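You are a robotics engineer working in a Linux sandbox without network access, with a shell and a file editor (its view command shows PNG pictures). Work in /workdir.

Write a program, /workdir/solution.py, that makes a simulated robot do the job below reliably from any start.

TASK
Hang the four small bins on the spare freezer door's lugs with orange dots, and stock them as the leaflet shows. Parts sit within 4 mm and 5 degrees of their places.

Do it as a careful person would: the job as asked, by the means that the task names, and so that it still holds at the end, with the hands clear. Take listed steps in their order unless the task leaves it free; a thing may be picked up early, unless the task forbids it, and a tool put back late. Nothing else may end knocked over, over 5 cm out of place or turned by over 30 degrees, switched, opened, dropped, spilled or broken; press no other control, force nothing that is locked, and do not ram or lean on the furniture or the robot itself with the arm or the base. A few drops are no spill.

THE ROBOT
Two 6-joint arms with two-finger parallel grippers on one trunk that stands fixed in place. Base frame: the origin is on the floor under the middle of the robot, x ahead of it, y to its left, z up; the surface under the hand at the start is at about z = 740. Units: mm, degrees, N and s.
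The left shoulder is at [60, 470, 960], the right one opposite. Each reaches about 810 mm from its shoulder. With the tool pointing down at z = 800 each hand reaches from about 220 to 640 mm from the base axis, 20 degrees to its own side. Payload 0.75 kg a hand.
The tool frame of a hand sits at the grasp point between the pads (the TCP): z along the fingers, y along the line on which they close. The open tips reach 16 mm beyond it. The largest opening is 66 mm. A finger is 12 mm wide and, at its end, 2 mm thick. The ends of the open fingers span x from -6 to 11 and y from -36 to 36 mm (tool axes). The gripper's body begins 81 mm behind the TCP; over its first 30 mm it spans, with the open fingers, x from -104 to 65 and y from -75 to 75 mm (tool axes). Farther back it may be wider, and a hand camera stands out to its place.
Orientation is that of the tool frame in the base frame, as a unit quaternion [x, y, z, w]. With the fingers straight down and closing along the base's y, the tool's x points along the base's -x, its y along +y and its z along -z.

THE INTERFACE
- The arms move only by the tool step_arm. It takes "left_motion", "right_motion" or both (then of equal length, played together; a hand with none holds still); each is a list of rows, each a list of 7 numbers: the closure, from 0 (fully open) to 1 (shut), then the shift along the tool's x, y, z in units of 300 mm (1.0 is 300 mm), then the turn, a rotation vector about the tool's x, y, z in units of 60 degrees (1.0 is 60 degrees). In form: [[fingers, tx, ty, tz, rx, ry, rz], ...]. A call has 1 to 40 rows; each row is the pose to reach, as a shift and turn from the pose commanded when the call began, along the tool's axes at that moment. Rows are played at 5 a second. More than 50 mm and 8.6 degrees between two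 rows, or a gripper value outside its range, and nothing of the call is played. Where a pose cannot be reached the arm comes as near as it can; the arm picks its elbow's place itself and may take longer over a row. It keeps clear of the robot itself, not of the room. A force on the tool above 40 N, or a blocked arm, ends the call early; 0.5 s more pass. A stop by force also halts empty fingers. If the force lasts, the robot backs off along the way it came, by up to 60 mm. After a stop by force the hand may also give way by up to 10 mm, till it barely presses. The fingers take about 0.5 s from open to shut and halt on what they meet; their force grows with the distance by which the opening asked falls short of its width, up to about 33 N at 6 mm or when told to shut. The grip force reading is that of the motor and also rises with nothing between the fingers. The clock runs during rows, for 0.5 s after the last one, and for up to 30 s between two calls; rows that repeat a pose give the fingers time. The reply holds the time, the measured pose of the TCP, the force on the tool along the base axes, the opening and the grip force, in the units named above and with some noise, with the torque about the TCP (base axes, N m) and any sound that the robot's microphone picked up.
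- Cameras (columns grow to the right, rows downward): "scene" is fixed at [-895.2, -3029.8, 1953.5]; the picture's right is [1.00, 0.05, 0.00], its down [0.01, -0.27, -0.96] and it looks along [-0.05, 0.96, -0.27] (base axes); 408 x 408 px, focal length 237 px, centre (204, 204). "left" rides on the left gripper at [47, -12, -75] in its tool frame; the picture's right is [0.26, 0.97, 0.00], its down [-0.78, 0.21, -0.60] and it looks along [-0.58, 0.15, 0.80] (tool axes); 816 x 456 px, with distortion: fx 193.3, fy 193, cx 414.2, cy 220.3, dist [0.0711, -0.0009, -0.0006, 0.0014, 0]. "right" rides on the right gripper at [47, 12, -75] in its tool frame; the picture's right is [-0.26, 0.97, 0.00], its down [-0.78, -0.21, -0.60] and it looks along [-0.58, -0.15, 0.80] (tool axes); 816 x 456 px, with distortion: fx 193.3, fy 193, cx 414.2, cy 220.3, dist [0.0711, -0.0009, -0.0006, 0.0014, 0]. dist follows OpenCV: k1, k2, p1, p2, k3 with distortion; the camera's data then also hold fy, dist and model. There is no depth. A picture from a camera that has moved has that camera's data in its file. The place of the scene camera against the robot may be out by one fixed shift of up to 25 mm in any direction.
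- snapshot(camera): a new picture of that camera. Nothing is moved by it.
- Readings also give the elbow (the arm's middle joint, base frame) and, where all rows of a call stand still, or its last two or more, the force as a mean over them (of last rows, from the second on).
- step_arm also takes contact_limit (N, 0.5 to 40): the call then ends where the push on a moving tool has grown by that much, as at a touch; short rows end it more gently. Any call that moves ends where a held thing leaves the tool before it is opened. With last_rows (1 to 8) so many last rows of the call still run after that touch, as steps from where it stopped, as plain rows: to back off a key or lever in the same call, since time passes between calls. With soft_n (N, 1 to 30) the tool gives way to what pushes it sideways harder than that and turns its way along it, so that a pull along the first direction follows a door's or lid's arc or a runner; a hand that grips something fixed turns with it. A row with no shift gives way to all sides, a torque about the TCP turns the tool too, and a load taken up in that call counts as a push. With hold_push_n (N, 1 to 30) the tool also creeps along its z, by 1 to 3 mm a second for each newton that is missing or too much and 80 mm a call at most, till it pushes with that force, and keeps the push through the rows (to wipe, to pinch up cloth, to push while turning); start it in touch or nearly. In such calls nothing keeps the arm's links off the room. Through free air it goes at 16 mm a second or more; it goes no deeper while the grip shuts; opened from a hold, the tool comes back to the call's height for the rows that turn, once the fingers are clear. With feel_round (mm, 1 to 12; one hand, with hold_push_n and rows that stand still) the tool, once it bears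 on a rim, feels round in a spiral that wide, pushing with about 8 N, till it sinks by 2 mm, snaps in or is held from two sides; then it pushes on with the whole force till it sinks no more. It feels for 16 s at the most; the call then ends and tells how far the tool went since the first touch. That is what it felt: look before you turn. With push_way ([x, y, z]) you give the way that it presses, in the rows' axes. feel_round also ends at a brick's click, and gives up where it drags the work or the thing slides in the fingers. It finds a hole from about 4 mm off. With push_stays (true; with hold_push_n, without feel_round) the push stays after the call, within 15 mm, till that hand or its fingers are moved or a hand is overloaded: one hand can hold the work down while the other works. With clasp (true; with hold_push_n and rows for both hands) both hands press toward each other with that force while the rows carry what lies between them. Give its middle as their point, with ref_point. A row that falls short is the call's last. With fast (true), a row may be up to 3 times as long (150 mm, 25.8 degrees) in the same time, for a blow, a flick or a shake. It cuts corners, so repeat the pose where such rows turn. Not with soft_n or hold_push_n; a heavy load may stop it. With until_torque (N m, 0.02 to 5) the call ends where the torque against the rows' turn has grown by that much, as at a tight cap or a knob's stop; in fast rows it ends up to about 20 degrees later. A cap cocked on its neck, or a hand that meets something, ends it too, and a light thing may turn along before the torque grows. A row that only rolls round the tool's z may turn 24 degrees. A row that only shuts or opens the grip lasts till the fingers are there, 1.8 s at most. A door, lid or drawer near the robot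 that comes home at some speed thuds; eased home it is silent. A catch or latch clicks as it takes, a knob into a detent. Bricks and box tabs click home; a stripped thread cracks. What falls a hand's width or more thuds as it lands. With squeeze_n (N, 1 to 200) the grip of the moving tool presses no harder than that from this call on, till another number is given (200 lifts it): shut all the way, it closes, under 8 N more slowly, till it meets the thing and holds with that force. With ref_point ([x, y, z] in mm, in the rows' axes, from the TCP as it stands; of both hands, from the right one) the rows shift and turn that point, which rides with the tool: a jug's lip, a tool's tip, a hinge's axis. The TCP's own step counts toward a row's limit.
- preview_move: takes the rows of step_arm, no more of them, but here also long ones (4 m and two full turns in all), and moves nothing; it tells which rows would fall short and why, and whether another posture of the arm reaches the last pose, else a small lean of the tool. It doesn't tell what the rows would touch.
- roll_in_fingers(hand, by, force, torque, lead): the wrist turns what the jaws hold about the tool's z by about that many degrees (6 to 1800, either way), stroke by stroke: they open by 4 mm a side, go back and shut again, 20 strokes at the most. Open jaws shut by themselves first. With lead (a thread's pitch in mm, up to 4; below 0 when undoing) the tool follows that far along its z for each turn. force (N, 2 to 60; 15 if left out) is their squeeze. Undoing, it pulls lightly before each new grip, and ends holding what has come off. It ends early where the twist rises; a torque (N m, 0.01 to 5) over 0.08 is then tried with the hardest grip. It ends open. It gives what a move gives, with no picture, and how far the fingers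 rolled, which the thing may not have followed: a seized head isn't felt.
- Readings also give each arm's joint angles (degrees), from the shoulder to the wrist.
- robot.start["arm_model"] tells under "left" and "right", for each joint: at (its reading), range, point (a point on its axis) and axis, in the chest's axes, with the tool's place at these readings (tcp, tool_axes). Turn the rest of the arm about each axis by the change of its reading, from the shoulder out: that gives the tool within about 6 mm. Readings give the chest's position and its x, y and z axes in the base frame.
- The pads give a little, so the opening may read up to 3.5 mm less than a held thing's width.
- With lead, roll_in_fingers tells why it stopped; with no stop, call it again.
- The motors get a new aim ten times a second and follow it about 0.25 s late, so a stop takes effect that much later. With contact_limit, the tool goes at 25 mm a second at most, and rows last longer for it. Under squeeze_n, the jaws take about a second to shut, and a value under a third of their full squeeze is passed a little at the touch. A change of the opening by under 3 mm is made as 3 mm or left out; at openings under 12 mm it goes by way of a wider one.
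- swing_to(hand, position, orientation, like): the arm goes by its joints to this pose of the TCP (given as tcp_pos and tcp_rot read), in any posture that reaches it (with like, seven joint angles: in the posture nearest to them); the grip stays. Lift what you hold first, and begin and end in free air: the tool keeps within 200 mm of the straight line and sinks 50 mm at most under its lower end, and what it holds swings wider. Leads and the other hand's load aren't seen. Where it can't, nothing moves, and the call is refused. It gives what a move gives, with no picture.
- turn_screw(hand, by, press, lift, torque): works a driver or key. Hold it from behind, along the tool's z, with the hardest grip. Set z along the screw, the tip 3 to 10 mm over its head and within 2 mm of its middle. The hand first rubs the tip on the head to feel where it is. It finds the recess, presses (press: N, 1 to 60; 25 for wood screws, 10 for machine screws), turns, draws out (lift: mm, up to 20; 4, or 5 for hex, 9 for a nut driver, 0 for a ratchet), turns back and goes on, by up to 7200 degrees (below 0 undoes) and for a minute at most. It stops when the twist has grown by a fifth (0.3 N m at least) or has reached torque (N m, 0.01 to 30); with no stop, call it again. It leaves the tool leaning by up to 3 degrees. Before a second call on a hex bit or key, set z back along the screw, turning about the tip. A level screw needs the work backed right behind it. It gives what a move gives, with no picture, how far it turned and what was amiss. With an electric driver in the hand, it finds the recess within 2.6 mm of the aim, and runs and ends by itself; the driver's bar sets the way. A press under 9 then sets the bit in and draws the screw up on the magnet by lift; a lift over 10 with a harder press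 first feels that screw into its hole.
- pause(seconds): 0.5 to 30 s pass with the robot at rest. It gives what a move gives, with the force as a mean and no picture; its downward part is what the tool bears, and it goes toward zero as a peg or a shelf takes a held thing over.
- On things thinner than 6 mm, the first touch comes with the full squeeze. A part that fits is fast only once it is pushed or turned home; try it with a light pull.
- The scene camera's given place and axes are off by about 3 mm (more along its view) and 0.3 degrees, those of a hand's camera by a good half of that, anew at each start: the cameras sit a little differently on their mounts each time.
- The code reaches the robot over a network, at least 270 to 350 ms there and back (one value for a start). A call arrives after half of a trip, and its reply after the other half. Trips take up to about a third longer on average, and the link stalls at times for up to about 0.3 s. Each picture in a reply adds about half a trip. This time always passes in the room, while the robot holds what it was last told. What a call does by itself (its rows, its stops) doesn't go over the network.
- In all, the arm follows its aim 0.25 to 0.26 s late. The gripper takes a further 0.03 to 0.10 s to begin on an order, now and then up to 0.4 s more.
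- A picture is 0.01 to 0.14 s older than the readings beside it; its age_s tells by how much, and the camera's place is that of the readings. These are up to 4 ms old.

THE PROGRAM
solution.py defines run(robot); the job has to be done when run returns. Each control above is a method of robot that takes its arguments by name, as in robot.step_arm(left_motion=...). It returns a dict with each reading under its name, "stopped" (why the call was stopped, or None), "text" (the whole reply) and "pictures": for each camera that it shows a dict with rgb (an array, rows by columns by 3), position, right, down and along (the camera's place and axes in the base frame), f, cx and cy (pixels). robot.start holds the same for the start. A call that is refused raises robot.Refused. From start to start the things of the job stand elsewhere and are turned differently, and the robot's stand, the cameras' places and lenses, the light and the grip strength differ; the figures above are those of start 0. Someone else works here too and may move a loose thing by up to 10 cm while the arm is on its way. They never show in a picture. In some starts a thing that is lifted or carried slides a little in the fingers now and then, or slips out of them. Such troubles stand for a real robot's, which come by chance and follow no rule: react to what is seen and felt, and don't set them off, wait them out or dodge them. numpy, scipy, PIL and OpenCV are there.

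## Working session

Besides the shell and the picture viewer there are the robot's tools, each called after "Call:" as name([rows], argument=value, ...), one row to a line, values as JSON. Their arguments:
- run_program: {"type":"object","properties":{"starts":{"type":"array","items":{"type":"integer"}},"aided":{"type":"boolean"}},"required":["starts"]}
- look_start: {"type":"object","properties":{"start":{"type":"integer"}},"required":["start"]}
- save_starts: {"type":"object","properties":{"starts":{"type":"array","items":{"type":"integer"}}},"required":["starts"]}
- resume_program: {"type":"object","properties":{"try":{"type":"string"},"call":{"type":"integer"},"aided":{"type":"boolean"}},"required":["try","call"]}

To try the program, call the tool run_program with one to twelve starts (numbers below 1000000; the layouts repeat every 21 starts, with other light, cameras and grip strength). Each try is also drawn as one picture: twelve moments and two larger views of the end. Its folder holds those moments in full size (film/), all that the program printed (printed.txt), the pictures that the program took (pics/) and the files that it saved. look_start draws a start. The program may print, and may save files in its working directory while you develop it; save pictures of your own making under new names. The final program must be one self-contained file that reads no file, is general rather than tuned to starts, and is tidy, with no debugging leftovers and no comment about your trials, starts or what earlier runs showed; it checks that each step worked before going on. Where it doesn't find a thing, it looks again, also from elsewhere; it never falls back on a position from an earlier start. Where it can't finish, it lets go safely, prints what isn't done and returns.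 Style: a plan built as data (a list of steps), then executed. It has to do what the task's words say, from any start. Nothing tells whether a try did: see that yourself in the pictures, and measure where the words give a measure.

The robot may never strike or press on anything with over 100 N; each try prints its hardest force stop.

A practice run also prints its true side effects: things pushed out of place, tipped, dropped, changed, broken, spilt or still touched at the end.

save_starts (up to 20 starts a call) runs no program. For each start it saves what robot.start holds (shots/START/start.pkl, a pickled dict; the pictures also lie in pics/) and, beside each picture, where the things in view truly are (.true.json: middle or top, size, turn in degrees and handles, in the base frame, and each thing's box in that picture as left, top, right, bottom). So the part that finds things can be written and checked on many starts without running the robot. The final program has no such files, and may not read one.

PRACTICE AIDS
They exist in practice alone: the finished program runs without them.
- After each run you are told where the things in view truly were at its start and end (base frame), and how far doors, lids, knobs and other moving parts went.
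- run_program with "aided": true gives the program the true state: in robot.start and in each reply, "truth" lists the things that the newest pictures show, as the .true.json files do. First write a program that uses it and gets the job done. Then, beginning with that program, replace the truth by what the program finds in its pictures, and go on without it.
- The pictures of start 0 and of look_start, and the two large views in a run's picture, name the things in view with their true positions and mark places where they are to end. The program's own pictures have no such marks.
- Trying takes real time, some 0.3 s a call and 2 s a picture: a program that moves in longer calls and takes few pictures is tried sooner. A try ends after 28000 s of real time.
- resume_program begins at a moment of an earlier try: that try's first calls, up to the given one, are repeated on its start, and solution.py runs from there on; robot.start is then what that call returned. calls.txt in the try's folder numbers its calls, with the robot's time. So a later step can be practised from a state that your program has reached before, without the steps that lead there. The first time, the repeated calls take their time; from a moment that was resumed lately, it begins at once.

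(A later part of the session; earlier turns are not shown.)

```bash
cd /workdir; cat src/g_arm.py; cat src/h_grasp.py
```

```text
from f_fit import *

# ------------------------------------------------------------------ motion

LINK_MASSES = np.array([0.8, 0.8, 0.32, 0.41, 0.12, 0.6])    # kg
LINK_MIDDLES = [(0, 0, 0), (20, 0, 220), (0, 0, 105), (0, 0, 50), (0, 0, 40), (0, 0, 85), (0, 0, 0)]
SAG = np.array([0.17, 0.17, 0.19, 0.9, 0.5, 0])              # degrees for each N m
FRICTION = np.array([0.25, 0, 0.4, 0.2, 0.13, 0.25])         # degrees
LOAD_FRICTION = np.array([0, 0.09, 0, 0, 0, 0])              # degrees for each N m
LEAST_BEND, STRETCHED = 28.0, 21.0                           # degrees of the elbow, with and without reach to spare
AMPLE = 12.0                                                 # mm of room beyond which more is no better
JUMP = np.array([0.2, 0.2, 0.25, 0.4, 0.4, 0.4])             # degrees, the least that a joint moves


def joint_torques(hand, joints, load):
    """The torques (N m) of the arm's weight and of a force on the tool."""
    frames, forces = chain(hand, joints), np.vstack([np.outer(LINK_MASSES, -9.81 * UP), load])
    middles = np.array([apply(frame, middle) for frame, middle in zip(frames, LINK_MIDDLES)])
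    torques = []
    for k, (frame, axis) in enumerate(zip(frames, JOINT_AXES)):
        moment = np.cross(middles[k:] - frame[:3, 3], forces[k:]).sum(axis=0) / 1000
        torques.append(moment @ (frame[:3, 2] * MIRROR[hand] if axis == "z" else frame[:3, 1]))
    return np.array(torques)


def roomy(hand, joints):
    """Whether a posture is far from the joints' limits and has the wrist well before the shoulder."""
    frames = chain(hand, joints)
    ahead = (frames[4][:3, 3] - SHOULDER[hand]) @ frames[0][:3, 0]
    return joint_room(joints) > 3 and joints[2] > 35 and ahead > 110


def joint_line(a, b, step):
    count = max(1, int(np.ceil(np.abs(b - a).max() / step)))
    return a + np.linspace(0, 1, count + 1)[1:, None] * (b - a)


class Arm:
    """One arm, driven so that its true tool, not its command, gets where it is sent."""

    def __init__(self, robot, hand):
        self.robot, self.hand = robot, hand
        self.note(robot.start)
        self.calibration = Calibration(hand, self.read_tool, robot.start["pictures"][hand])
        self.closure, self.command = 0.0, None
        self.bias, self.drag = np.zeros(6), np.zeros(6)    # learnt changes to sag and friction
        self.held, self.hold = None, None    # the thing in the hand, and its pose in the tool's frame
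        self.load = np.zeros(3)    # the force (N) on the hand
        self.grasp, self.trail = None, []    # the last grasp, and the postures since it was in free air

    def note(self, reply):
        self.read_tool = shift(reply[f"{self.hand}_tcp_pos"])
        self.read_tool[:3, :3] = Rotation.from_quat(reply[f"{self.hand}_tcp_rot"]).as_matrix()
        self.joints = inverse(self.hand, self.read_tool)
        if np.isnan(self.joints).any():
            self.joints = np.delete(reply[f"{self.hand}_joint angles"], 2)
        self.opening = reply[f"{self.hand}_grip_width"]

    @property
    def tool(self):
        return self.calibration.tool(self.joints)

    def look(self):
        picture = self.robot.snapshot(camera=self.hand)["pictures"][self.hand]
        view = View(picture, self.calibration, self.opening)
        self.joints = view.joints
        return view

    def lead(self, joints, way):
        """The command that brings the joints here against sag and friction, moving the given way."""
        torques = joint_torques(self.hand, joints, self.load)
        friction = FRICTION + LOAD_FRICTION * abs(torques) + self.drag
        return joints + way * friction - SAG * torques + self.bias

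    def take_over(self):
        """Make the commanded pose a known one."""
        command = self.lead(self.joints, 0)
        pose = forward(self.hand, command)
        self.note(self.robot.swing_to(
            hand=self.hand, position=pose[:3, 3].tolist(), like=np.insert(command, 2, 0).tolist(),
            orientation=Rotation.from_matrix(pose[:3, :3]).as_quat().tolist()))
        self.command = command

    def send(self, commands, **options):
        """Play commanded joint angles, one set to a row."""
        for first in range(0, len(commands), 40):
            part = commands[first:first + 40]
            steps = inv(forward(self.hand, self.command)) @ forward(self.hand, np.array(part))
            rows = [[self.closure] + (untwist(step) / np.repeat([300, 60], 3)).tolist() for step in steps]
            reply = self.robot.step_arm(**{f"{self.hand}_motion": rows}, **options)
            self.note(reply)
            self.command = part[-1]
            astray = abs(np.delete(reply[f"{self.hand}_joint angles"], 2) - self.command).max() > 12
            if reply["stopped"] or astray:
                self.command = None
                raise Trouble(f"the {self.hand} arm was stopped: {reply['stopped'] or 'it left its path'}")

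    def follow(self, path, speed, free=True):
        """Follow a path of joint angles at so many mm a row; in free air, learn what it fell short."""
        if self.command is None:
            self.take_over()
        last, way, commands = self.joints, np.zeros(6), [self.command]
        for joints in path:
            way = np.clip(way + (joints - last) / 0.1, -1, 1)
            commands += list(joint_line(commands[-1], self.lead(joints, way), 0.5))
            last = joints
        tools = forward(self.hand, np.array(commands))
        steps = np.array([untwist(step) for step in inv(tools[:-1]) @ tools[1:]])
        lengths = np.max([norm(steps[:, :3], axis=1), 5.5 * norm(steps[:, 3:], axis=1),
                          5 * abs(np.diff(commands, axis=0)).max(axis=1)], axis=0)
        reached = np.r_[0, np.cumsum(lengths + 1e-6)]
        count = int(reached[-1] / speed) + (4 if reached[-1] > 3 * speed else 2)
        rates = np.minimum(np.minimum(np.arange(count), np.arange(count)[::-1]) + 1, 3)
        marks = np.cumsum(rates) / rates.sum() * reached[-1]
        rows = np.transpose([np.interp(marks, reached, angles) for angles in np.transpose(commands)])
        self.send(list(rows) + [rows[-1]] * 2 + [self.lead(last, 0)])
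        if free:
            short = np.clip(last - self.joints, -0.6, 0.6)
            self.bias = np.clip(self.bias + 0.5 * short * abs(way), -0.9, 0.9)
            self.drag = np.clip(self.drag + 0.15 * short * way, -0.5 * FRICTION - 0.1, 0.5)

    def bear(self, load):
        """Stay in place against a force."""
        self.load = load
        self.follow([self.joints], 4, free=False)

    def draw(self, move, press, pull):
        """Press the fingertips down, and draw them along against a pull until they have made the move."""
        aimed = shift(move) @ self.tool
        goal = apply(aimed, TIPS)
        self.bear(press * UP)
        for count in range(9):
            left = (goal - apply(self.tool, TIPS)) * [1, 1, 0]
            if left @ unit(move) < 0.6:
                break
            aimed = shift(bool(count) * left) @ aimed
            self.load = press * UP - pull * unit(left)
            self.glide(aimed, speed=2, free=False)
        self.bear(0 * UP)

    def line(self, start, goal, step=8.0):
        """Joint angles along a straight way of the tool; None if it leaves the arm's range."""
        move = untwist(inv(start) @ goal)
        count = int(max(norm(move[:3]), 4 * norm(move[3:])) / step) + 1
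        path = self.calibration.joints(start @ np.array([twist(move * k / count) for k in range(count + 1)]))
        reached = joint_room(path) > -5
        if reached[-1] and abs(np.diff(path[reached], axis=0)).max(initial=0) < 3 * step:
            return path[1:][reached[1:]]
        return None

    def glide(self, *goals, speed=10.0, free=True):
        """Go straight from goal to goal."""
        lines = [self.line(start, goal) for start, goal in zip((self.tool,) + goals, goals)]
        if any(line is None for line in lines):
            raise Trouble(f"the {self.hand} arm cannot go straight to its goal")
        self.trail += [self.joints] + list(np.vstack(lines))[:-1]
        self.follow(np.vstack(lines), speed, free)

    def withdraw(self, goal, speed):
        """Go to a goal from which there is no need to back out. Beyond halfway, stay within reach."""
        half = self.tool @ twist(untwist(inv(self.tool) @ goal) / 2)
        for nearer in 0, 15, 30:
            lines = self.line(self.tool, half), self.line(half, shift(-nearer, 0, 0) @ goal)
            if all(line is not None for line in lines):
                self.trail = []
                return self.follow(np.vstack(lines), speed)
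        raise Trouble(f"the {self.hand} arm cannot draw back")

    def retrace(self):
        """Back out along the way by which the hand has glided in."""
        trail, self.trail = self.trail, []
        if trail:
            self.follow(trail[::-1], 8, free=False)

    def settle(self, goal, point=(0, 0, 0), tolerance=1.0, heights=0.3, tries=6):
        """Bring a point of the tool to its goal. Joints move in jumps, so as few as can be are moved."""
        weights = np.array([1, 1, heights, 0.5, 0.5, 0.5])    # for each mm along x, y, z and each degree

        def miss(joints):
            tool = self.calibration.tool(joints)
            return weights * np.r_[apply(tool, point) - apply(goal, point), untwist(inv(goal) @ tool)[3:]]

        def correction(chosen):
            step = np.zeros(6)
            step[list(chosen)] = np.linalg.lstsq(rates[:, chosen], -now, rcond=0.01)[0]
            too_fine = np.maximum(JUMP - abs(step), 0)[list(chosen)] * norm(rates[:, chosen], axis=0)
            return np.sum((now + rates @ step) ** 2) + np.sum(0.2 + too_fine ** 2), list(step)

        for _ in range(tries):
            now = miss(self.joints)
            if norm(now) < tolerance:
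                break
            if norm(now) > 25:
                raise Trouble(f"the {self.hand} arm is far from its goal")
            rates = np.transpose([miss(self.joints + step) - now for step in np.eye(6)])
            _, step = min(correction(chosen) for count in range(1, 7)
                          for chosen in itertools.combinations(range(6), count))
            self.follow([self.joints + step], 10)
        return norm(miss(self.joints))

    def grip(self, opening, squeeze=200, rows=3):
        """Set the fingers to an opening, or shut them on a thing."""
        if self.command is None:
            self.take_over()
        self.closure = 1 - opening / FULL_OPENING
        self.send([self.command] * rows, squeeze_n=squeeze)

    def grips(self, shape):
        """Whether the shut fingers stand as far apart as the shape holds them."""
        return shape.width[0] < self.opening < shape.width[1]

    def clearance(self, path, solids, skin, far=60.0):
        """Least distance of the forearm, and of points that ride with the tool, from the solids."""
        frames = self.calibration.frames(np.atleast_2d(path))
        far = least_gap(apply(frames[3], FOREARM_SKIN), solids, far)
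        return least_gap(apply(frames[6], skin), solids, far)

    def easiest(self, runs, costs, solids, opening, least, bend=LEAST_BEND):
        """Value and index of the best of several runs of tool poses, each with its tightest first.

        The value is the room (mm) that the hand has, less the cost and less for joints near their limits.
        """
        paths = self.calibration.joints(runs)
        limits = np.fmin(joint_room(paths), paths[..., 2] - bend).min(axis=1)
        costs = costs + 0.04 * np.maximum(14 - limits, 0) ** 2
        best, skin = (-np.inf, None), hand_skin(opening)
        for k in np.argsort(costs):
            needed = max(least, best[0] + costs[k])
            if (limits[k] >= 0 and needed < AMPLE
                    and least_gap(apply(runs[k, 0], skin), solids, needed + 0.1) > needed):
                room = self.clearance(paths[k], solids, skin, AMPLE)
                if room > least:
                    best = max(best, (room - 1.5 * max(4 - room, 0) - costs[k], k), key=lambda pair: pair[0])
        return best

    def skin(self):
        """Points on the hand and on what it holds, in the tool's frame."""
        load = [apply(self.hold, self.held.shape.skin)] if self.held else []
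        return np.vstack([hand_skin(self.opening)] + load)

    def rise(self, solids, heights=range(0, 121, 15)):
        """Go straight up until the hand, with what it holds, is well clear of the solids."""
        best, tool, skin = (-np.inf, None), self.tool, self.skin()
        for height in heights:
            path = self.line(tool, shift(0, 0, height) @ tool)
            room = -np.inf if path is None else self.clearance(path[-1], solids, skin, 24)
            if room < best[0] - 3:
                break
            if room > best[0] + 2:
                best = (room, path if height else None)
        if best[1] is not None:
            self.follow(best[1], 12)

    def vias(self, start, goal):
        """Postures above, behind and beside the direct way between two postures."""
        for share, back, aside, up in itertools.product(
                (0, 0.33, 0.67, 1), (0, 45, 100, 170), (0, -80, 80), (0, 50, 110, 180)):
            direct = start + share * (goal - start)
            joints = self.calibration.joints(shift(-back, aside, up) @ self.calibration.tool(direct))
            if joint_room(joints) > -99 and (back or up):
                yield np.r_[joints[:3], direct[3:]]
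                if not aside and abs(joints - direct).max() < 50:
                    yield joints

    def route(self, goal, solids, margin):
        """The shortest path of joint angles to the goal that keeps off the solids, or None."""
        start, skin = self.joints, self.skin()
        ends = [self.clearance(joints, solids, skin) - 2 for joints in (start, goal)]

        def is_open(a, b):
            path = joint_line(a, b, 1.5)
            needed = np.min([np.full(len(path), margin)] + [
                gap + margin / 45 * abs(path - end).max(axis=1) for gap, end in zip(ends, (start, goal))], axis=0)
            needed = 2 * (needed // 2)
            return all(self.clearance(path[needed == gap], solids, skin, gap + 1) > gap for gap in np.unique(needed))

        if is_open(start, goal):
            return joint_line(start, goal, 4)
        nodes = np.array([start, goal] + [via for via in self.vias(start, goal) if roomy(self.hand, via)
                                          and self.clearance(via, solids, skin, margin + 6) > margin + 5])
        lengths = norm((nodes[:, None] - nodes) * [1, 1, 1, 0.5, 0.5, 0.3], axis=2) + 3
        lengths[0, 1], checked = np.inf, set()
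        for _ in range(150):
            _, before = dijkstra(lengths, indices=0, return_predecessors=True)
            stops = [1]
            while stops[0] > 0:
                stops.insert(0, before[stops[0]])
            if stops[0] < 0:
                return None
            for a, b in zip(stops, stops[1:]):
                if (a, b) not in checked and not is_open(nodes[a], nodes[b]):
                    near = [norm(nodes - nodes[end], axis=1) < (12 if end > 1 else 1) for end in (a, b)]
                    lengths[np.ix_(*near)] += 25
                    lengths[a, b] = np.inf
                    break
                checked.add((a, b))
            else:
                return np.vstack([joint_line(nodes[a], nodes[b], 4) for a, b in zip(stops, stops[1:])])

    def travel(self, goal, solids):
        """Go to a pose round the solids; the tighter the way, the slower."""
        joints = self.calibration.joints(goal)
        if joint_room(joints) < -5:
            raise Trouble(f"the {self.hand} arm cannot reach its goal")
        self.trail = []
        for margin in 24, 14, 8:
            path = self.route(joints, solids, margin)
            if path is not None:
                return self.follow(path, margin if self.held else 1.3 * margin)
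        raise Trouble(f"the {self.hand} arm finds no free way")
from g_arm import *

# ------------------------------------------------------------------ grasps

# The tool's pose on a thing as it is taken and once it is lifted, the openings to come and to go with,
# and how much room (mm) another grasp may have more before it is preferred.
Grasp = collections.namedtuple("Grasp", "pose lifted coming going cost")
# The poses through which a thing goes, where it comes to rest when let go, and the cost of that way.
Way = collections.namedtuple("Way", "poses rest cost")

BACK_OFF = shift(0, 0, -50)
LEAVING = np.array([shift(0, 0, -12), shift(0, 0, -25), BACK_OFF])
FINGERTIPS = np.vstack([apply(pose, spaced(a, b, 0.5, ends=True))
                        for pose in finger_poses(0) for a, b, _, _ in FINGER[0].edges()])
BIN_DEPTH = 1.5       # of a hung bin's origin in the door
HOOK_HEIGHT = 44.0    # of the lugs' middle over a hung bin's underside
FLOOR = 5.0           # of the goods over that underside
RAISED = 21.5         # from where it hangs, a bin's hooks pass between the lugs
DROOP = 1.0           # degrees by which a bin hangs from its one wall
MOST_COCK = 15        # degrees between a pack and the fingers that a shallow grip keeps
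DRIFT = 1.2           # mm that a bin shifts to the right as it is lowered and let go
RIM = (-35.9, 53.5)   # the inner side and the top of the front rim, from the middle of a bin's floor
SLOPE = 1.5           # degrees by which the floor of a hung bin falls toward its front
LEAN = 1.0            # mm by which a can's middle comes forward on that floor
SKID = 0.7            # mm that a pack skids inward as it stands up, for each degree of tilt beyond 13
HOVER = 8.0           # mm over the floor at which fine aim is taken


def bin_grasps(pitches):
    """By a side wall, between the hook and the front rim. The flatter the hand, the less deep its bite."""
    for side, pitch, roll in itertools.product((1, -1), pitches, (0, 180)):
        back, front = np.interp(pitch, (40, 55), (-0.5, 4)), np.interp(pitch, (40, 55), (-30, -30 if roll else -33))
        tool = aim((0, side * 86.8, 80), 0, pitch, roll)
        tool = shift(back - apply(tool, FINGER[0].corners)[:, 0].max(), 0, 0) @ tool
        while tool[2, 3] > 57 and FINGER[0].gap(apply(inv(tool), (front, 0, 60)) * [1, 0, 1] + [0, 6, 0]) > 1:
            tool = shift(0, 0, -0.25) @ tool
        drooped = shift(tool[:3, 3]) @ turn("x", -DROOP * side) @ shift(-tool[:3, 3]) @ tool
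        bite = BIN.size[2] - apply(tool, FINGERTIPS)[:, 2].min()
        yield Grasp(tool, drooped, 24, 12.5, 0.15 * abs(pitch - 35) + 0.3 * max(13 - bite, 0) ** 2 + 1.5 * (roll == 0))


def edge_on(shape, grasp):
    """Whether the hand's camera is level with a bin's rim, and so sees little of its depth and pitch."""
    return shape is BIN and grasp.pose[2, 0] < 0


def can_grasps():
    """Near the top: only the thin ends of the fingers fit between the cans in a bin."""
    for height, pitch, roll in itertools.product((76, 85, 93), range(0, 75, 5), (0, 180)):
        tool = aim((0, 0, height), 0, pitch, roll) @ shift(-3.5, 0, -9)
        yield Grasp(tool, tool, FULL_OPENING, 56, 0.02 * pitch + 1.5 * (roll > 0) + 0.012 * (height - 76) ** 2)


def pack_grip(shape, cock, bite, lean, offset, roll):
    """Tool pose and width across a pack's thin side, cocked by so many degrees, the far pad biting so deep.

    A cocked hand leans back from the pack, which the arms need to reach the door. The shallower
    the bite, the more of that lean the grip keeps.
    """
    depth, _, height = shape.size
    turned = turn("y", 180 - cock) @ turn("x", lean) @ turn("z", roll)
    lowest = min(apply(turned, [(-2, 0, 16), (9, 0, 16)]), key=lambda corner: corner[2])
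    below = depth * np.tan(np.radians(cock)) + bite
    across = turn("y", -cock)[:3, 0]
    width = across @ [depth, 0, below]
    return shift([-depth / 2, offset, height - below] + across * width / 2 - lowest) @ turned, width


def pack_grasps(shape, bites, offsets=(0,), step=5):
    leans = np.arange(-60, 61, step)
    for (cock, bite), lean, offset, roll in itertools.product(bites, leans, offsets, (90, -90)):
        tool, width = pack_grip(shape, cock, bite, lean, offset, roll)
        lifted, _ = pack_grip(shape, min(cock, MOST_COCK), bite, lean, offset, roll)
        yield Grasp(tool, lifted, min(width + 20, FULL_OPENING), shape.size[0] + 16,
                    0.02 * abs(lean) + 0.12 * abs(offset) + 30 / bite - 1 + max(cock - MOST_COCK, 0))


# Grasps for carrying a thing to the door, for passing it to another spot of the table, and for a bin that hangs.
CARRYING = {BIN: list(bin_grasps((35, 40, 45, 50, 52.5, 55, 57.5, 60, 65))), CAN: list(can_grasps()),
            CARTON: list(pack_grasps(CARTON, [(15, 8)], (-10, -5, 0, 5, 10), 2.5)),
            BOX: list(pack_grasps(BOX, [(12, 10)], step=2.5))}
PASSING_BITES = [(0, 28), (0, 15), (15, 8), (25, 8)]
PASSING = {BIN: list(bin_grasps(range(15, 65, 5))), CAN: CARRYING[CAN],
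           CARTON: list(pack_grasps(CARTON, PASSING_BITES, step=10)),
           BOX: list(pack_grasps(BOX, PASSING_BITES, step=10))}
UNHOOKING = {BIN: [grasp._replace(coming=grasp.going) for grasp in CARRYING[BIN]]}


def twins(shape, pose):
    """The poses at which a shape looks as it does at this one."""
    return pose @ turn("z", np.arange(0, 360, shape.symmetry or 5))


def ways_in(shape, place, setbacks):
    """Ways into a place on the door.

    A pack goes in tilted and stands up when it is let go. A steep one lands too deep, and a carton is hard to
    draw back from there, so it goes in steeply only after setbacks.
    """
    if shape is BIN:
        stations = ((-50, RAISED), (-24, RAISED), (0, RAISED), (0, 0))
        return [Way([place @ shift(x, 0, z) for x, z in stations], place, 0)]
    if shape is CAN:
        stations = ((-60, 104), (0, 104), (0, 62), (0, HOVER), (0, 0))
        return [Way([place @ shift(x + LEAN, 0, z) @ twin for x, z in stations], place, 0)
                for twin in twins(CAN, np.eye(4))]
    ways, half = [], shape.size[0] / 2
    for tilt in range(11, np.clip(16 + 2 * setbacks, 18 if shape is CARTON else 22, 22)):
        best = -half - SKID * (tilt - 13)
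        edge = max(best, RIM[0] + 0.7 + RIM[1] * np.tan(np.radians(tilt)))
        excess = edge - best
        stations = ((RIM[0] - 33, RIM[1] + 18, tilt + 8), (RIM[0] + 11, RIM[1] + 11, tilt + 8),
                    (RIM[0] + 4 + (RIM[1] - 24) * np.tan(np.radians(tilt + 6)), 24, tilt + 6),
                    (edge + 1, HOVER, tilt + 1.5), (edge, 0, tilt))
        ways.append(Way([place @ shift(x, 0, z) @ turn("y", -angle) @ shift(half, 0, 0) for x, z, angle in stations],
                        place @ shift(excess, 0, 0),
                        0.15 * tilt + 0.5 * max(tilt - 13, 0) + excess * min(excess, 3)))
    return ways


def ways_down(shape, pose):
    return [Way([twin @ shift(0, 0, z) for z in (30, HOVER, 0)], twin, 0) for twin in twins(shape, pose)]


def shoves(toward, depth):
    """Tool poses, with costs, at which shut fingertips that reach so deep under the origin bear on it from one side."""
    for heading, pitch, roll in itertools.product(range(-50, 51, 10), range(25, 75, 5), (0, 90, 180, -90)):
        tool = aim((0, 0, 0), heading, pitch, roll)
        points = apply(tool, FINGERTIPS)
        lowest = points[points[:, 2].argmin()]
        below = points[points[:, 2] < lowest[2] + depth]
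        touch = below[(below @ toward).argmax()]
        lead = (touch - lowest) @ toward
        if lead < 2.9 * depth and lowest @ tool[:3, 2] > 15:
            touch = np.r_[touch[:2], lowest[2] + depth] + max(4.5 - lead, 0) * toward
            yield shift(-touch) @ tool, 0.05 * pitch + 0.03 * abs(heading) + 1.5 * (lead / depth) ** 2 + (roll != 180)


def presses(way):
    """Tool poses, with costs, at which the pads' ends bear on a top to draw it along a way.

    A flatter finger would slip, and one nearer to the middle would tip the thing.
    """
    for heading, pitch, behind in itertools.product(range(-50, 51, 10), (25, 30, 35, 40), (12, 8, 4)):
        tool = aim(-behind * way, heading, pitch, 180) @ shift(2, 0, -16)
        yield tool, 0.2 * max(pitch - 30, 0) + 1.5 * (12 - behind)
```

```bash
cd /workdir; sed -n 270,350p src/i_job.py; cat dev/mont.py; cat dev/lg.sh; ls runs | tail -30
```

```text
        if best is NO_MOVE:
            raise Trouble(f"no arm can bring a {things[0].shape.name} to its place")
        return best, chosen

    # ---- handling

    def pick(self, move, lift):
        """Look at the thing, grasp it, lift it by so many mm and see how it sits in the fingers."""
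        arm, thing, grasp = move.arm, move.thing, move.grasp
        self.take_turn(arm)
        thing.pose, arm.grasp = move.pose, grasp
        arm.grip(grasp.coming)
        start, views = thing.pose @ grasp.pose @ BACK_OFF, []
        for height in (45, 0) if edge_on(thing.shape, grasp) and self.is_free(arm, shift(0, 0, 45) @ start) else (0,):
            arm.travel(shift(0, 0, height) @ start, self.obstacles(arm))
            views.append(arm.look())
        spread, least = (ON_DOOR, FAINT) if thing.step else (ON_TABLE, PLAIN)
        if self.measure(arm, thing, spread, views, least) > 8:
            raise Trouble(f"the {thing.shape.name} has moved")
        arm.settle(thing.pose @ grasp.pose @ BACK_OFF, tolerance=2)
        if thing.shape is BIN:    # from above, as the fingers pass close over the front rim
            arm.glide(shift(0, 0, 4) @ thing.pose @ grasp.pose, thing.pose @ grasp.pose)
        else:
            arm.glide(thing.pose @ grasp.pose)
            self.glance(arm, thing, AT_FINGERS)
        arm.settle(thing.pose @ grasp.pose, heights=0.7)
        arm.grip(0, thing.shape.squeeze, rows=7)
        if not arm.grips(thing.shape):
            raise Trouble(f"the fingers missed the {thing.shape.name}")
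        if thing.shape is BIN and self.measure(arm, thing, AT_FINGERS) > 3.5:
            raise Trouble("the fingers have pushed the bin aside")
        arm.held, arm.hold = thing, inv(arm.tool) @ thing.pose @ grasp.pose @ inv(grasp.lifted)
        if not thing.step:
            thing.home = thing.pose
        arm.load = -thing.shape.weight * UP
        arm.withdraw(shift(0, 0, lift) @ arm.tool, 6)
        self.measure(arm, thing, IN_HAND[thing.shape])

    def way_for(self, arm, ways):
        """The best of the ways for the thing as it now sits in the hand."""
        _, way = self.best_way(arm, self.obstacles(arm), arm.hold, arm.grasp.going, ways)
        if not way:
            raise Trouble(f"the {arm.held.shape.name} sits badly in the fingers")
        return way

    def carry(self, arm, ways):
        """Bring the held thing to the start of a way, and return that way."""
        arm.rise(self.obstacles(arm))
        for _ in range(3):
            way = self.way_for(arm, ways)
            arm.travel(way.poses[0] @ inv(arm.hold), self.obstacles(arm))
            if self.measure(arm, arm.held, IN_HAND[arm.held.shape]) < 3:
                return way
            if edge_on(arm.held.shape, arm.grasp):
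                break
        raise Trouble(f"the {arm.held.shape.name} slides in the fingers")

    def steer(self, arm, pose, tolerance=1.0, heights=0.3):
        """Bring the held thing to a pose."""
        goal = pose @ inv(arm.hold)
        arm.glide(goal, speed=8)
        arm.settle(goal, arm.hold[:3, 3], tolerance, heights)

    def set_down(self, arm, way, ways=()):
        """Aim the held thing just over the floor and lower it, again and again until it lands well; let it go."""
        thing, offset = arm.held, -0.5 * UP
        ways = [other for other in ways if abs(heading_of(inv(other.poses[-1]) @ way.poses[-1])) < 1]
        for pose in way.poses[1:-2]:
            self.steer(arm, pose, 1.8)
        for count in range(6):
            arm.load = -thing.shape.weight * UP
            self.steer(arm, way.poses[-2], 1.5)
            if thing.step:
                if self.glance(arm, thing, IN_HAND[thing.shape]) > 1.5:
                    way = self.way_for(arm, ways)
                self.steer(arm, way.poses[-2], 0.9)
            arm.glide(shift(offset) @ way.poses[-1] @ inv(arm.hold), speed=4, free=False)
            arm.bear(0 * UP)
            if thing.step:
                self.glance(arm, thing, IN_HAND[thing.shape])
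            miss = (way.poses[-1] - arm.tool @ arm.hold)[:3, 3]
import sys,cv2,numpy as np,glob
run=sys.argv[1]; ims=[]
for n in sys.argv[2:]:
    f=[f for f in glob.glob(f'/workdir/runs/{run}/pics/{int(n):03d}_*.png')][0]
    im=cv2.imread(f); cv2.putText(im,f.split('/')[-1],(5,20),0,0.7,(0,255,255),2); ims.append(im)
while len(ims)%2: ims.append(0*ims[0])
cv2.imwrite('/workdir/pics/m.png',np.vstack([np.hstack(ims[i:i+2]) for i in range(0,len(ims),2)]))
#!/bin/bash
# brief log: lg.sh run [from-pattern]
for d in /workdir/runs/$1*; do echo "== $(basename $d)"; awk -v p="${2:-.}" '$0~p{f=1} f' $d/log.txt | grep -v -E '^ [0-9]+ (pick|carry|hang|set_down) .* d[0-2]\.[0-9]$|settle|route|TEXT|-nb|^# hang the lower|open true' | sed 's/ c0\.[0-9]*//; s/ dyaw/ dy/; s/  */ /g' | cut -c1-${W:-150} | awk '!(s[$0]++)' | head -${N:-45}; done
050_start42
050_start44
050_start48
050_start49
050_start50
050_start51
050_start52
050_start53
050_start54
050_start55
050_start56
051_start20
051_start49
051_start50
051_start52
053_start49
054_start18
054_start20
054_start22
054_start24
054_start25
054_start49
054_start50
054_start52
055_start57
055_start58
055_start59
055_start60
055_start61
055_start62
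```

```bash
cd /workdir; cat src/c_shape.py src/f_fit.py; cat dev/un.py; cat dev/t55.py
```

```text
from b_solid import *

# ------------------------------------------------------------------ things

BLUE, ORANGE, YELLOW, GREEN, PURPLE, GREY = range(6)


def edge_marks(solid, tint, along=None):
    """Marks on a solid's edges: point, direction, two face normals, outward way and tint."""
    return [np.r_[point, unit(b - a), first, second, first + second, tint]
            for a, b, first, second in solid.edges()
            if along is None or abs(unit(b - a) @ unit(along)) > 0.99
            for point in spaced(a, b, 4)]


def print_marks(a, b, normal, outward, tint):
    """Marks on the border of a colour printed on a face."""
    return [np.r_[point, unit(np.subtract(b, a)), normal, 0, 0, 0, outward, tint]
            for point in spaced(a, b, 4)]


def patches(xs, ys, zs, normal, tint, sign=1):
    """Spots of known colour: point, normal, tint, and whether they have it (1) or lack it (-1)."""
    return [np.r_[point, normal, tint, sign] for point in itertools.product(xs, ys, zs)]


class Shape:
    """A kind of thing. Its origin is under its middle; x points into the door when in place."""

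    def __init__(self, name, size, weight, tint, heart, symmetry, solids, marks, coat, width, squeeze, give=0.0):
        self.name, self.size, self.tint, self.symmetry = name, np.array(size, float), tint, symmetry
        self.solids, self.marks, self.coat = solids, np.array(marks), np.array(coat)
        self.weight = weight    # N
        self.heart = heart    # a point that shows the tint from most sides
        self.skin = np.vstack([solid.skin(14) for solid in solids])
        self.middle = shift(0, 0, size[2] / 2)
        self.width = width    # the least and the greatest opening of fingers that hold it
        self.squeeze = squeeze    # the grip (N) that it bears, which makes it thinner by give (mm)
        self.gripped = copy.copy(self)
        self.gripped.marks = self.marks * np.r_[1 - give / size[0], np.ones(15)]

    def apart(self, a, b):
        """How far two poses of this shape differ: the larger of mm between the middles, and degrees."""
        move = inv(a @ self.middle) @ b @ self.middle
        period = self.symmetry or 1e-3
        return max(norm(move[:3, 3]), tilt_of(move), abs((heading_of(move) + period / 2) % period - period / 2))


def bin_shape():
    corner = [(-30.5 - 8.3 * np.sin(a), 79 + 8.3 * np.cos(a), 56.7) for a in np.linspace(0, np.pi / 2, 4)]
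    half = np.array([(-11, 87.3, 56.7)] + corner)
    rim = np.vstack([half, half[::-1] * [1, -1, 1]])
    marks, coat = [], []
    for a, b in zip(rim, rim[1:]):
        marks += edge_marks(Solid((rod(a, b, 2.85).corners - a) * [1, 1, 1.11] + a), BLUE, along=b - a)
        coat += [np.r_[point, 0, 0, 0, BLUE, 1] for point in spaced(a, b, 12) if norm(b - a) > 8]
    walls = [block((-40, 42), (-88, 88), (0, 3)), block((-42, -36), (-90, 90), (0, 60)),
             block((39, 42), (-88, 88), (0, 60))]
    for side in (1, -1):
        ys = (side * 88, side * 96.5)
        marks += edge_marks(block((5, 30), ys, (49, 54)), BLUE)
        marks += edge_marks(block((23, 30), ys, (37, 49)), BLUE, along=np.array([0, 0, 1]))
        coat += patches((9, 17, 26), [side * 92], [52], (0, 0, 0), BLUE)
        coat += patches((-3, 37), [side * 87], [56.7], (0, 0, 0), BLUE, -1)
        walls += [block((-40, 42), (side * 85, side * 88), (0, 60)), block((5, 30), ys, (49, 54))]
    coat += patches((-52, -25), (-60, -20, 20, 60), [56.7], (0, 0, 0), BLUE, -1)
    return Shape("bin", (84, 193, 60), 1.0, BLUE, (-38.8, 0, 56.7), 360, walls, marks, coat, (1.2, 8), 200)


def can_shape():
    label = rod((0, 0, 37), (0, 0, 87.3), 26, 40)
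    marks, coat = edge_marks(label, ORANGE, along=np.array([0, 0, 1])), []
    for a, b, first, second in label.edges():
        if abs(a[2] - b[2]) < 1:
            side, cap = sorted((first, second), key=lambda normal: abs(normal[2]))
            marks += print_marks(a, b, side, cap, ORANGE)
            if cap[2] > 0:
                marks += print_marks(*(np.array([a, b]) * [0.965, 0.965, 0] + [0, 0, 97.8]), cap, side, GREY)
    for angle in np.radians(np.arange(0, 360, 30)):
        x, y = np.cos(angle), np.sin(angle)
        coat += patches([26 * x], [26 * y], (46, 74, 82), (x, y, 0), ORANGE)
        coat += patches([18 * x], [18 * y], [98], (0, 0, 1), ORANGE, -1)
    body = rod((0, 0, 0), (0, 0, 98), 26.3, 16)
    return Shape("can", (52, 52, 98), 2.0, ORANGE, (0, 0, 62), 0, [body], marks, coat, (42, 55), 24)


def pack_shape(name, size, weight, tint, band=None):
    x, y, z = size[0] / 2, size[1] / 2, size[2]
    body = block((-x, x), (-y, y), (0, z))
    xs, ys = np.linspace(4 - x, x - 4, 3), np.linspace(4 - y, y - 4, 6)
    marks = edge_marks(block((0.35 - x, x - 0.35), (0.35 - y, y - 0.35), (1, z - 0.8)), tint)
    coat = patches(xs, ys, [z], (0, 0, 1), tint)
    for side in (1, -1):
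        coat += patches(xs, [side * y], (25, z - 35, z - 8), (0, side, 0), tint)
        if band:
            coat += patches([side * x], ys, (20, band - 8), (side, 0, 0), tint)
            coat += patches([side * x], ys[[0, -1]], (band + 4, z - 4), (side, 0, 0), GREEN)
            for height, way in ((band, -1), (z - 0.9, 1)):
                marks += print_marks((side * x, -y, height), (side * x, y, height), (side, 0, 0),
                                     (-0.01 * side, 0, way), GREEN)
        else:
            coat += patches([side * x], ys, [z - 5], (side, 0, 0), tint)
    return Shape(name, size, weight, tint, (0, 0, 50), 180, [body], marks, coat, (2 * x - 8, 2 * x + 14), 15, 2.4)


BIN, CAN = bin_shape(), can_shape()
CARTON = pack_shape("carton", (42, 76, 92), 2.0, YELLOW, band=64.3)
BOX = pack_shape("box", (46, 158, 98), 5.0, PURPLE)

# The door, in its own frame (see DOT_SITES).
COLUMNS = (107.5, -107.5)    # the middles between the ribs, left and right
LUG_HEIGHTS = 95.0 + 45.0 * np.arange(8)
DOOR_BODY = ([block((44, 90), (-240, 240), (0, 482))]
             + [block((0, 44), ys, (0, 482)) for ys in ((-224, -206), (-9, 9), (206, 224))])
DOOR_PARTS = ([block((14, 44), (-224, 224), (458, 482)), block((30, 44), (-224, 224), (0, 50))]
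              + [block((-56, 174), ys, (0, 24)) for ys in ((-216, -170), (170, 216))]
              + [block((10, 23), ys, (z - 5, z + 5)) for z in LUG_HEIGHTS
                 for ys in ((-206, -197.5), (-17.5, 17.5), (197.5, 206))])


class Thing:
    """One bin, can, carton or box, and where it was last seen."""

    def __init__(self, shape, pose):
        self.shape, self.pose = shape, pose
        self.home = pose    # where it last stood on the table
        self.step = None    # the step that has put it on the door
        self.seen = True    # whether it has been seen since a hand last moved it
        self.nudges, self.slack = 0, 1.0    # how often it was nudged, and how far (mm) it trails a fingertip

    @property
    def solids(self):
        return [solid.moved(self.pose) for solid in self.shape.solids]
from e_cal import *

# ---------------------------------------------------------------- finding

GRAZING = 0.25    # a face seen more obliquely than this cosine mirrors the room


def edges_near(shape, pose, pivot, view, solids, spread):
    """Compare a shape's outline with a picture.

    For each mark in view: how its pixel moves across the edge with the pose, how sure its place is,
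    the offsets of the picture's edges near it, how likely each is the mark's, and the mark's weight.
    """
    marks = shape.marks
    sight = unit(apply(inv(pose), view.pose[:3, 3]) - marks[:, :3])
    first, second = (sight * marks[:, 6:9]).sum(axis=1), (sight * marks[:, 9:12]).sum(axis=1)
    printed = ~marks[:, 9:12].any(axis=1)
    sharp = (marks[:, 6:9] * marks[:, 9:12]).sum(axis=1) < 0.5
    first, second = first > GRAZING * sharp, second > GRAZING * sharp
    crease = sharp & first & second
    shown = np.where(printed, first, crease | (first != second))
    shown[shown] = view.shows(apply(pose, marks[shown, :3]), solids)
    marks, crease = marks[shown], crease[shown]

    points = apply(pose, marks[:, :3])
    pixels, ahead, outside = view.project(np.array(
        [points] + [apply(pose, marks[:, :3] + 0.5 * marks[:, way]) for way in (np.s_[3:6], np.s_[12:15])]))
    normals = unit(ahead - pixels) @ [[0, 1], [-1, 0]]
    normals *= np.sign((normals * (outside - pixels)).sum(axis=1, keepdims=True))
    nudges = np.array([pivot @ twist(0.1 * step) @ inv(pivot) for step in np.eye(6)])
    rates = 10 * ((view.project(apply(nudges, points)) - pixels) * normals).sum(axis=2).T
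    blur = np.hypot(norm(rates * spread, axis=1), 0.6).clip(max=16)

    reach = int(2.5 * blur.max(initial=0)) + 4
    steps = np.arange(-reach, reach + 1.0)
    line = pixels[:, None] + steps[:, None] * normals[:, None]
    colours, tint = view.colours(line), view.tint(marks[:, 15], line)
    change = norm(colours[:, 2:] - colours[:, :-2], axis=2)
    before, peak, after = change[:, :-2], change[:, 1:-1], change[:, 2:]
    offsets = steps[2:-2] + 0.5 * (after - before) / np.maximum(2 * peak - before - after, 1e-6)
    inner, outer = np.maximum(tint[:, :-4], tint[:, 1:-3]), tint[:, 4:]
    clear = sample(view.clear, line) > 0.7
    likely = (ramp(peak / (colours[:, 2:-2].max(axis=2) + 0.1), 0.025, 0.2) * np.sqrt(inner)
              * np.where(crease[:, None], outer, 1 - np.where(marks[:, 15:] == GREY, 0, 0.75) * outer)
              * (peak > before) * (peak >= after) * clear[:, :-4] * clear[:, 4:])
    weights = (4 * norm(ahead - pixels, axis=1)).clip(max=1) * np.where(crease, 0.5, 1)
    return rates, blur, offsets.clip(-reach, reach), likely, weights


class Fit:
    """The pose at which a shape lies best on the edges in some pictures.

    The spread tells how far the first guess may be off, as shifts and turns in the pivot's frame.
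    """

    def __init__(self, shape, guess, views, spread, solids=(), pivot=None):
        start = guess @ shape.middle if pivot is None else pivot
        spread, state, local = np.array(spread, float), np.zeros(6), inv(start) @ guess
        for scale in 1, 0.8, 0.6, 0.4, 0.25, 0.15, 0.08, 0.04, 0, 0:
            pivot = start @ twist(state)
            firmness, pull = np.diag(spread ** -2), -state / spread ** 2
            agreed = self.seen = 0.0
            for view in views:
                rates, blur, offsets, likely, weights = edges_near(
                    shape, pivot @ local, pivot, view, solids, scale * spread)
                shares = likely * np.exp(-0.5 * (offsets / blur[:, None]) ** 2)
                total = shares.sum(axis=1)
                trust = 0.3 * weights / (total + 0.15) / blur ** 2
                firmness = firmness + rates.T @ (rates * (trust * total)[:, None])
                pull = pull + rates.T @ (trust * (shares * offsets).sum(axis=1))
                agreed += weights @ (likely * (abs(offsets) < 1.2)).sum(axis=1).clip(max=0.3) / 0.3
                self.seen += weights.sum()
            state = state + np.linalg.solve(firmness, pull)
        self.pose = start @ twist(state) @ local
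        self.edges = agreed / (self.seen + 3)
        self.colour = support(shape, self.pose[None], views, solids)[0]


def support(shape, poses, views, solids=()):
    """For each pose, how well the pictures show the shape's colours there, up to 1."""
    coat = shape.coat
    points = apply(poses, coat[:, :3]).swapaxes(0, 1)
    normals = (coat[:, 3:6] @ poses[:, :3, :3].swapaxes(1, 2)).swapaxes(0, 1)
    sums, counts = np.zeros((2,) + points.shape[:2])
    for view in views:
        facing = (normals * unit(view.pose[:3, 3] - points)).sum(axis=2)
        shown = view.shows(points, solids) * np.where(normals.any(axis=2), ramp(facing, 0.1, 0.5), 1)
        sums += shown * view.tint(coat[:, 6], view.project(points))
        counts += shown
    has, lacks = coat[:, 7] > 0, coat[:, 7] < 0
    return (sums[has].sum(axis=0) / (counts[has].sum(axis=0) + 2)
            - sums[lacks].sum(axis=0) / (counts[lacks].sum(axis=0) + 2))


def best_views(views, points, solids, count=7):
    """The views that show most of the points, and from nearest."""
    worth = [np.sum(view.shows(points, solids) / norm(points - view.pose[:3, 3], axis=1)) for view in views]
    return [views[k] for k in np.argsort(worth)[-count:]]


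def guesses(shape, views, solids, count):
    """Poses at which the shape, standing on the table among the solids, may be."""
    hearts = np.array(list(itertools.product(range(320, 720, 4), range(-420, 660, 4), [TABLE + 3 + shape.heart[2]])))
    shown = np.array([view.shows(hearts, solids) for view in views])
    tinted = np.array([sample(view.tints[shape.tint], view.project(hearts)) for view in views])
    votes = (tinted * shown).sum(axis=0) / (shown.sum(axis=0) + 0.5)
    turns = turn("z", np.arange(0, shape.symmetry or 1, 6 if shape is BIN else 15)) @ shift(-np.array(shape.heart))
    hearts = hearts[np.argsort(-votes)[:min(40000 // len(turns), (votes > 0.15).sum())]]
    if not len(hearts):
        return []
    poses = (np.array([shift(heart) for heart in hearts])[:, None] @ turns).reshape(-1, 4, 4)
    values, cells = np.zeros(len(poses)), (poses[:, :2, 3] // 120) @ [1, 100]
    for cell in np.unique(cells):
        part = poses[cells == cell]
        values[cells == cell] = support(shape, part, best_views(views, part[::20, :3, 3] + [0, 0, 50], solids))
    found = []
    while len(found) < count and values.max() > 0.2:
        found.append(poses[values.argmax()])
        values[norm(poses[:, :3, 3] - found[-1][:3, 3], axis=1) < 25] = 0
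    return found
# offline access to an unaided run
import sys,json,glob,pickle,os
sys.path.insert(0,'/workdir/src')
from i_job import *
np.set_printoptions(suppress=True,precision=1,linewidth=170)
def pic(run,n):
    f=[f for f in glob.glob(f'/workdir/runs/{run}/pics/{n:03d}_*.png') if 'scene' not in f][0]; return readpic(f)
def readpic(f):
    p={k:(np.array(v) if isinstance(v,list) else v) for k,v in json.load(open(f[:-3]+'json')).items()}
    p['rgb']=cv2.imread(f)[...,::-1].copy(); p['hand']=f[:-4].split('_')[-1]; return p
class Rb: Refused=KeyError
def loadrun(run):
    s=int(run.split('start')[1]); r=Rb(); r.start=pickle.load(open(f'/workdir/shots/{s}/start.pkl','rb')); job=Job(r,PLAN)
    fs=sorted(f for f in glob.glob(f'/workdir/runs/{run}/pics/*.png') if '/000_' not in f)
    hands=[f[:-4].split('_')[-1] for f in fs]; a=hands.index('right'); b=hands.index('left',a)
    views=[]
    for arm,part in zip(job.arms,(fs[:a],fs[a:min(b,a+13)])):
        vs=[View(readpic(f),arm.calibration,0.) for f in part]; views+=vs
        job.door,job.levels=arm.calibration.settle(vs,job.door)
    job.views=views; return job
def view(job,run,n,opening):
    p=pic(run,n); arm=job.arms[p['hand']=='right']; return View(p,arm.calibration,opening)
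def overlay(v,items,scale=1):
    im=cv2.resize(v.image[...,::-1].copy(),None,fx=scale,fy=scale)
    for shape,pose,col in items:
        for p in v.project(apply(pose,shape.marks[:,:3])):
            if abs(p).max()<2000: cv2.circle(im,tuple(int(round(x)) for x in (p+0.5)*scale-0.5),1,col,-1)
    return im
from un import *
run='055_start59'; job=loadrun(run); arm=job.arms[0]; print('door',job.door[:3,3],job.levels.tolist()); pickle.dump((job.door,[a.calibration.values for a in job.arms]),open('t55.pkl','wb'))
DB=[s.moved(job.door) for s in DOOR_BODY]; place=job.door@shift(BIN_DEPTH,107.5,95+4*45-44)
for n in 544,547,552,554,557,561,565,573,577,579,585,587,590,597,600,602,605,607,610,620,623,632,635,637,641,644,649,655,657,668,673,678,686,696,699,710,718,730,743:
    v=view(job,run,n,46. if n>640 else 12.); t=arm.calibration.tool(v.joints)
    f=Fit(BIN,place,[v],ON_DOOR,DB); g=inv(place)@f.pose
    print(n,'tool',t[:3,3],t[:3,2].round(2),'j',v.joints.round(),'| bin',untwist(g),f'e{f.edges:.2f} n{f.seen:.0f}' if f.edges>0.4 else '')
```

```bash
cd /workdir; cat runs/055_start62/printed.txt; sed -n 225,275p runs/055_start62/calls.txt | cut -c1-200; ls runs/055_start62/pics | sed -n 55,100p | tr '\n' ' '
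```

```text
To stand the left carton in the lower right bin: the right arm was stopped: stopped in row 9 (right hand): the held thing left the tool; the commanded pose is now the measured one.
To stand the right carton in the lower right bin: no loose carton is in sight.
To stand the right carton in the lower right bin: no loose carton is in sight.
To stand the right carton in the lower right bin: no loose carton is in sight.
To stand the right carton in the lower right bin: no loose carton is in sight.
To stand the right carton in the lower right bin: no loose carton is in sight.
To stand the right carton in the lower right bin: no loose carton is in sight.
Giving up: could not stand the right carton in the lower right bin.
Not done: stand the right carton in the lower right bin; hang the upper left bin; hang the upper right bin; stand the box in the upper left bin.
225 559.5 s step_arm
226 559.8 s snapshot
227 562.0 s step_arm
228 563.8 s step_arm
229 565.5 s step_arm
230 568.7 s step_arm
231 570.5 s step_arm
232 570.8 s snapshot
233 573.0 s step_arm
234 576.4 s step_arm
235 576.6 s snapshot
236 586.7 s step_arm
237 588.4 s step_arm
238 593.2 s step_arm
239 593.5 s snapshot
240 596.9 s step_arm
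241 597.2 s snapshot
242 599.1 s step_arm
243 602.3 s step_arm
244 605.5 s step_arm
245 605.8 s snapshot
246 608.0 s step_arm
247 612.0 s step_arm
248 613.0 s swing_to
249 615.1 s step_arm
250 620.5 s step_arm
251 625.0 s step_arm
252 626.8 s step_arm
253 627.1 s snapshot
254 631.9 s step_arm
255 632.1 s snapshot
256 635.7 s step_arm
257 636.0 s snapshot
258 639.8 s step_arm
259 645.2 s step_arm
260 645.4 s snapshot
261 649.8 s step_arm
262 650.1 s snapshot
263 653.6 s step_arm
264 653.9 s snapshot
265 657.0 s step_arm
266 657.3 s snapshot
267 672.3 s step_arm
268 675.9 s step_arm
269 676.2 s snapshot
270 681.2 s step_arm
271 681.5 s snapshot
272 684.6 s step_arm
273 684.9 s snapshot
274 688.4 s step_arm
275 694.5 s step_arm
071_right.json 071_right.png 077_left.json 077_left.png 083_left.json 083_left.png 085_left.json 085_left.png 089_left.json 089_left.png 095_left.json 095_left.png 100_left.json 100_left.png 112_left.json 112_left.png 115_left.json 115_left.png 121_left.json 121_left.png 123_left.json 123_left.png 127_left.json 127_left.png 135_left.json 135_left.png 140_left.json 140_left.png 148_left.json 148_left.png 153_left.json 153_left.png 156_left.json 156_left.png 160_left.json 160_left.png 164_left.json 164_left.png 169_left.json 169_left.png 175_left.json 175_left.png 178_left.json 178_left.png 183_left.json 183_left.png 
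```

```bash
cd /workdir; ls runs/055_start62/pics | grep png | sed -n 55,100p | tr '\n' ' '; ls runs/055_start62; grep -c snapshot runs/055_start62/calls.txt; awk 'NR<=247' runs/055_start62/calls.txt | grep -c snapshot
```

```text
210_left.png 212_left.png 218_left.png 221_left.png 223_left.png 228_left.png 234_left.png 237_left.png 242_left.png 244_left.png 246_left.png 250_left.png 252_left.png 258_left.png 261_left.png 267_left.png 273_left.png 276_left.png 281_right.png 283_right.png 287_right.png 296_left.png 298_left.png 300_left.png 303_right.png 305_right.png 308_right.png 310_right.png 313_left.png 315_left.png 317_left.png 321_right.png 323_right.png 325_right.png 327_right.png 331_left.png 333_left.png 335_left.png 338_right.png 340_right.png 342_right.png 344_right.png 348_right.png 350_right.png 355_right.png 358_right.png calls.txt
film
film.png
pics
printed.txt
solution.py
230
72
```

```bash
cd /workdir; python3 dev/mont.py 055_start62 281 283 287 303 305 308
```

```text
(no output)
```

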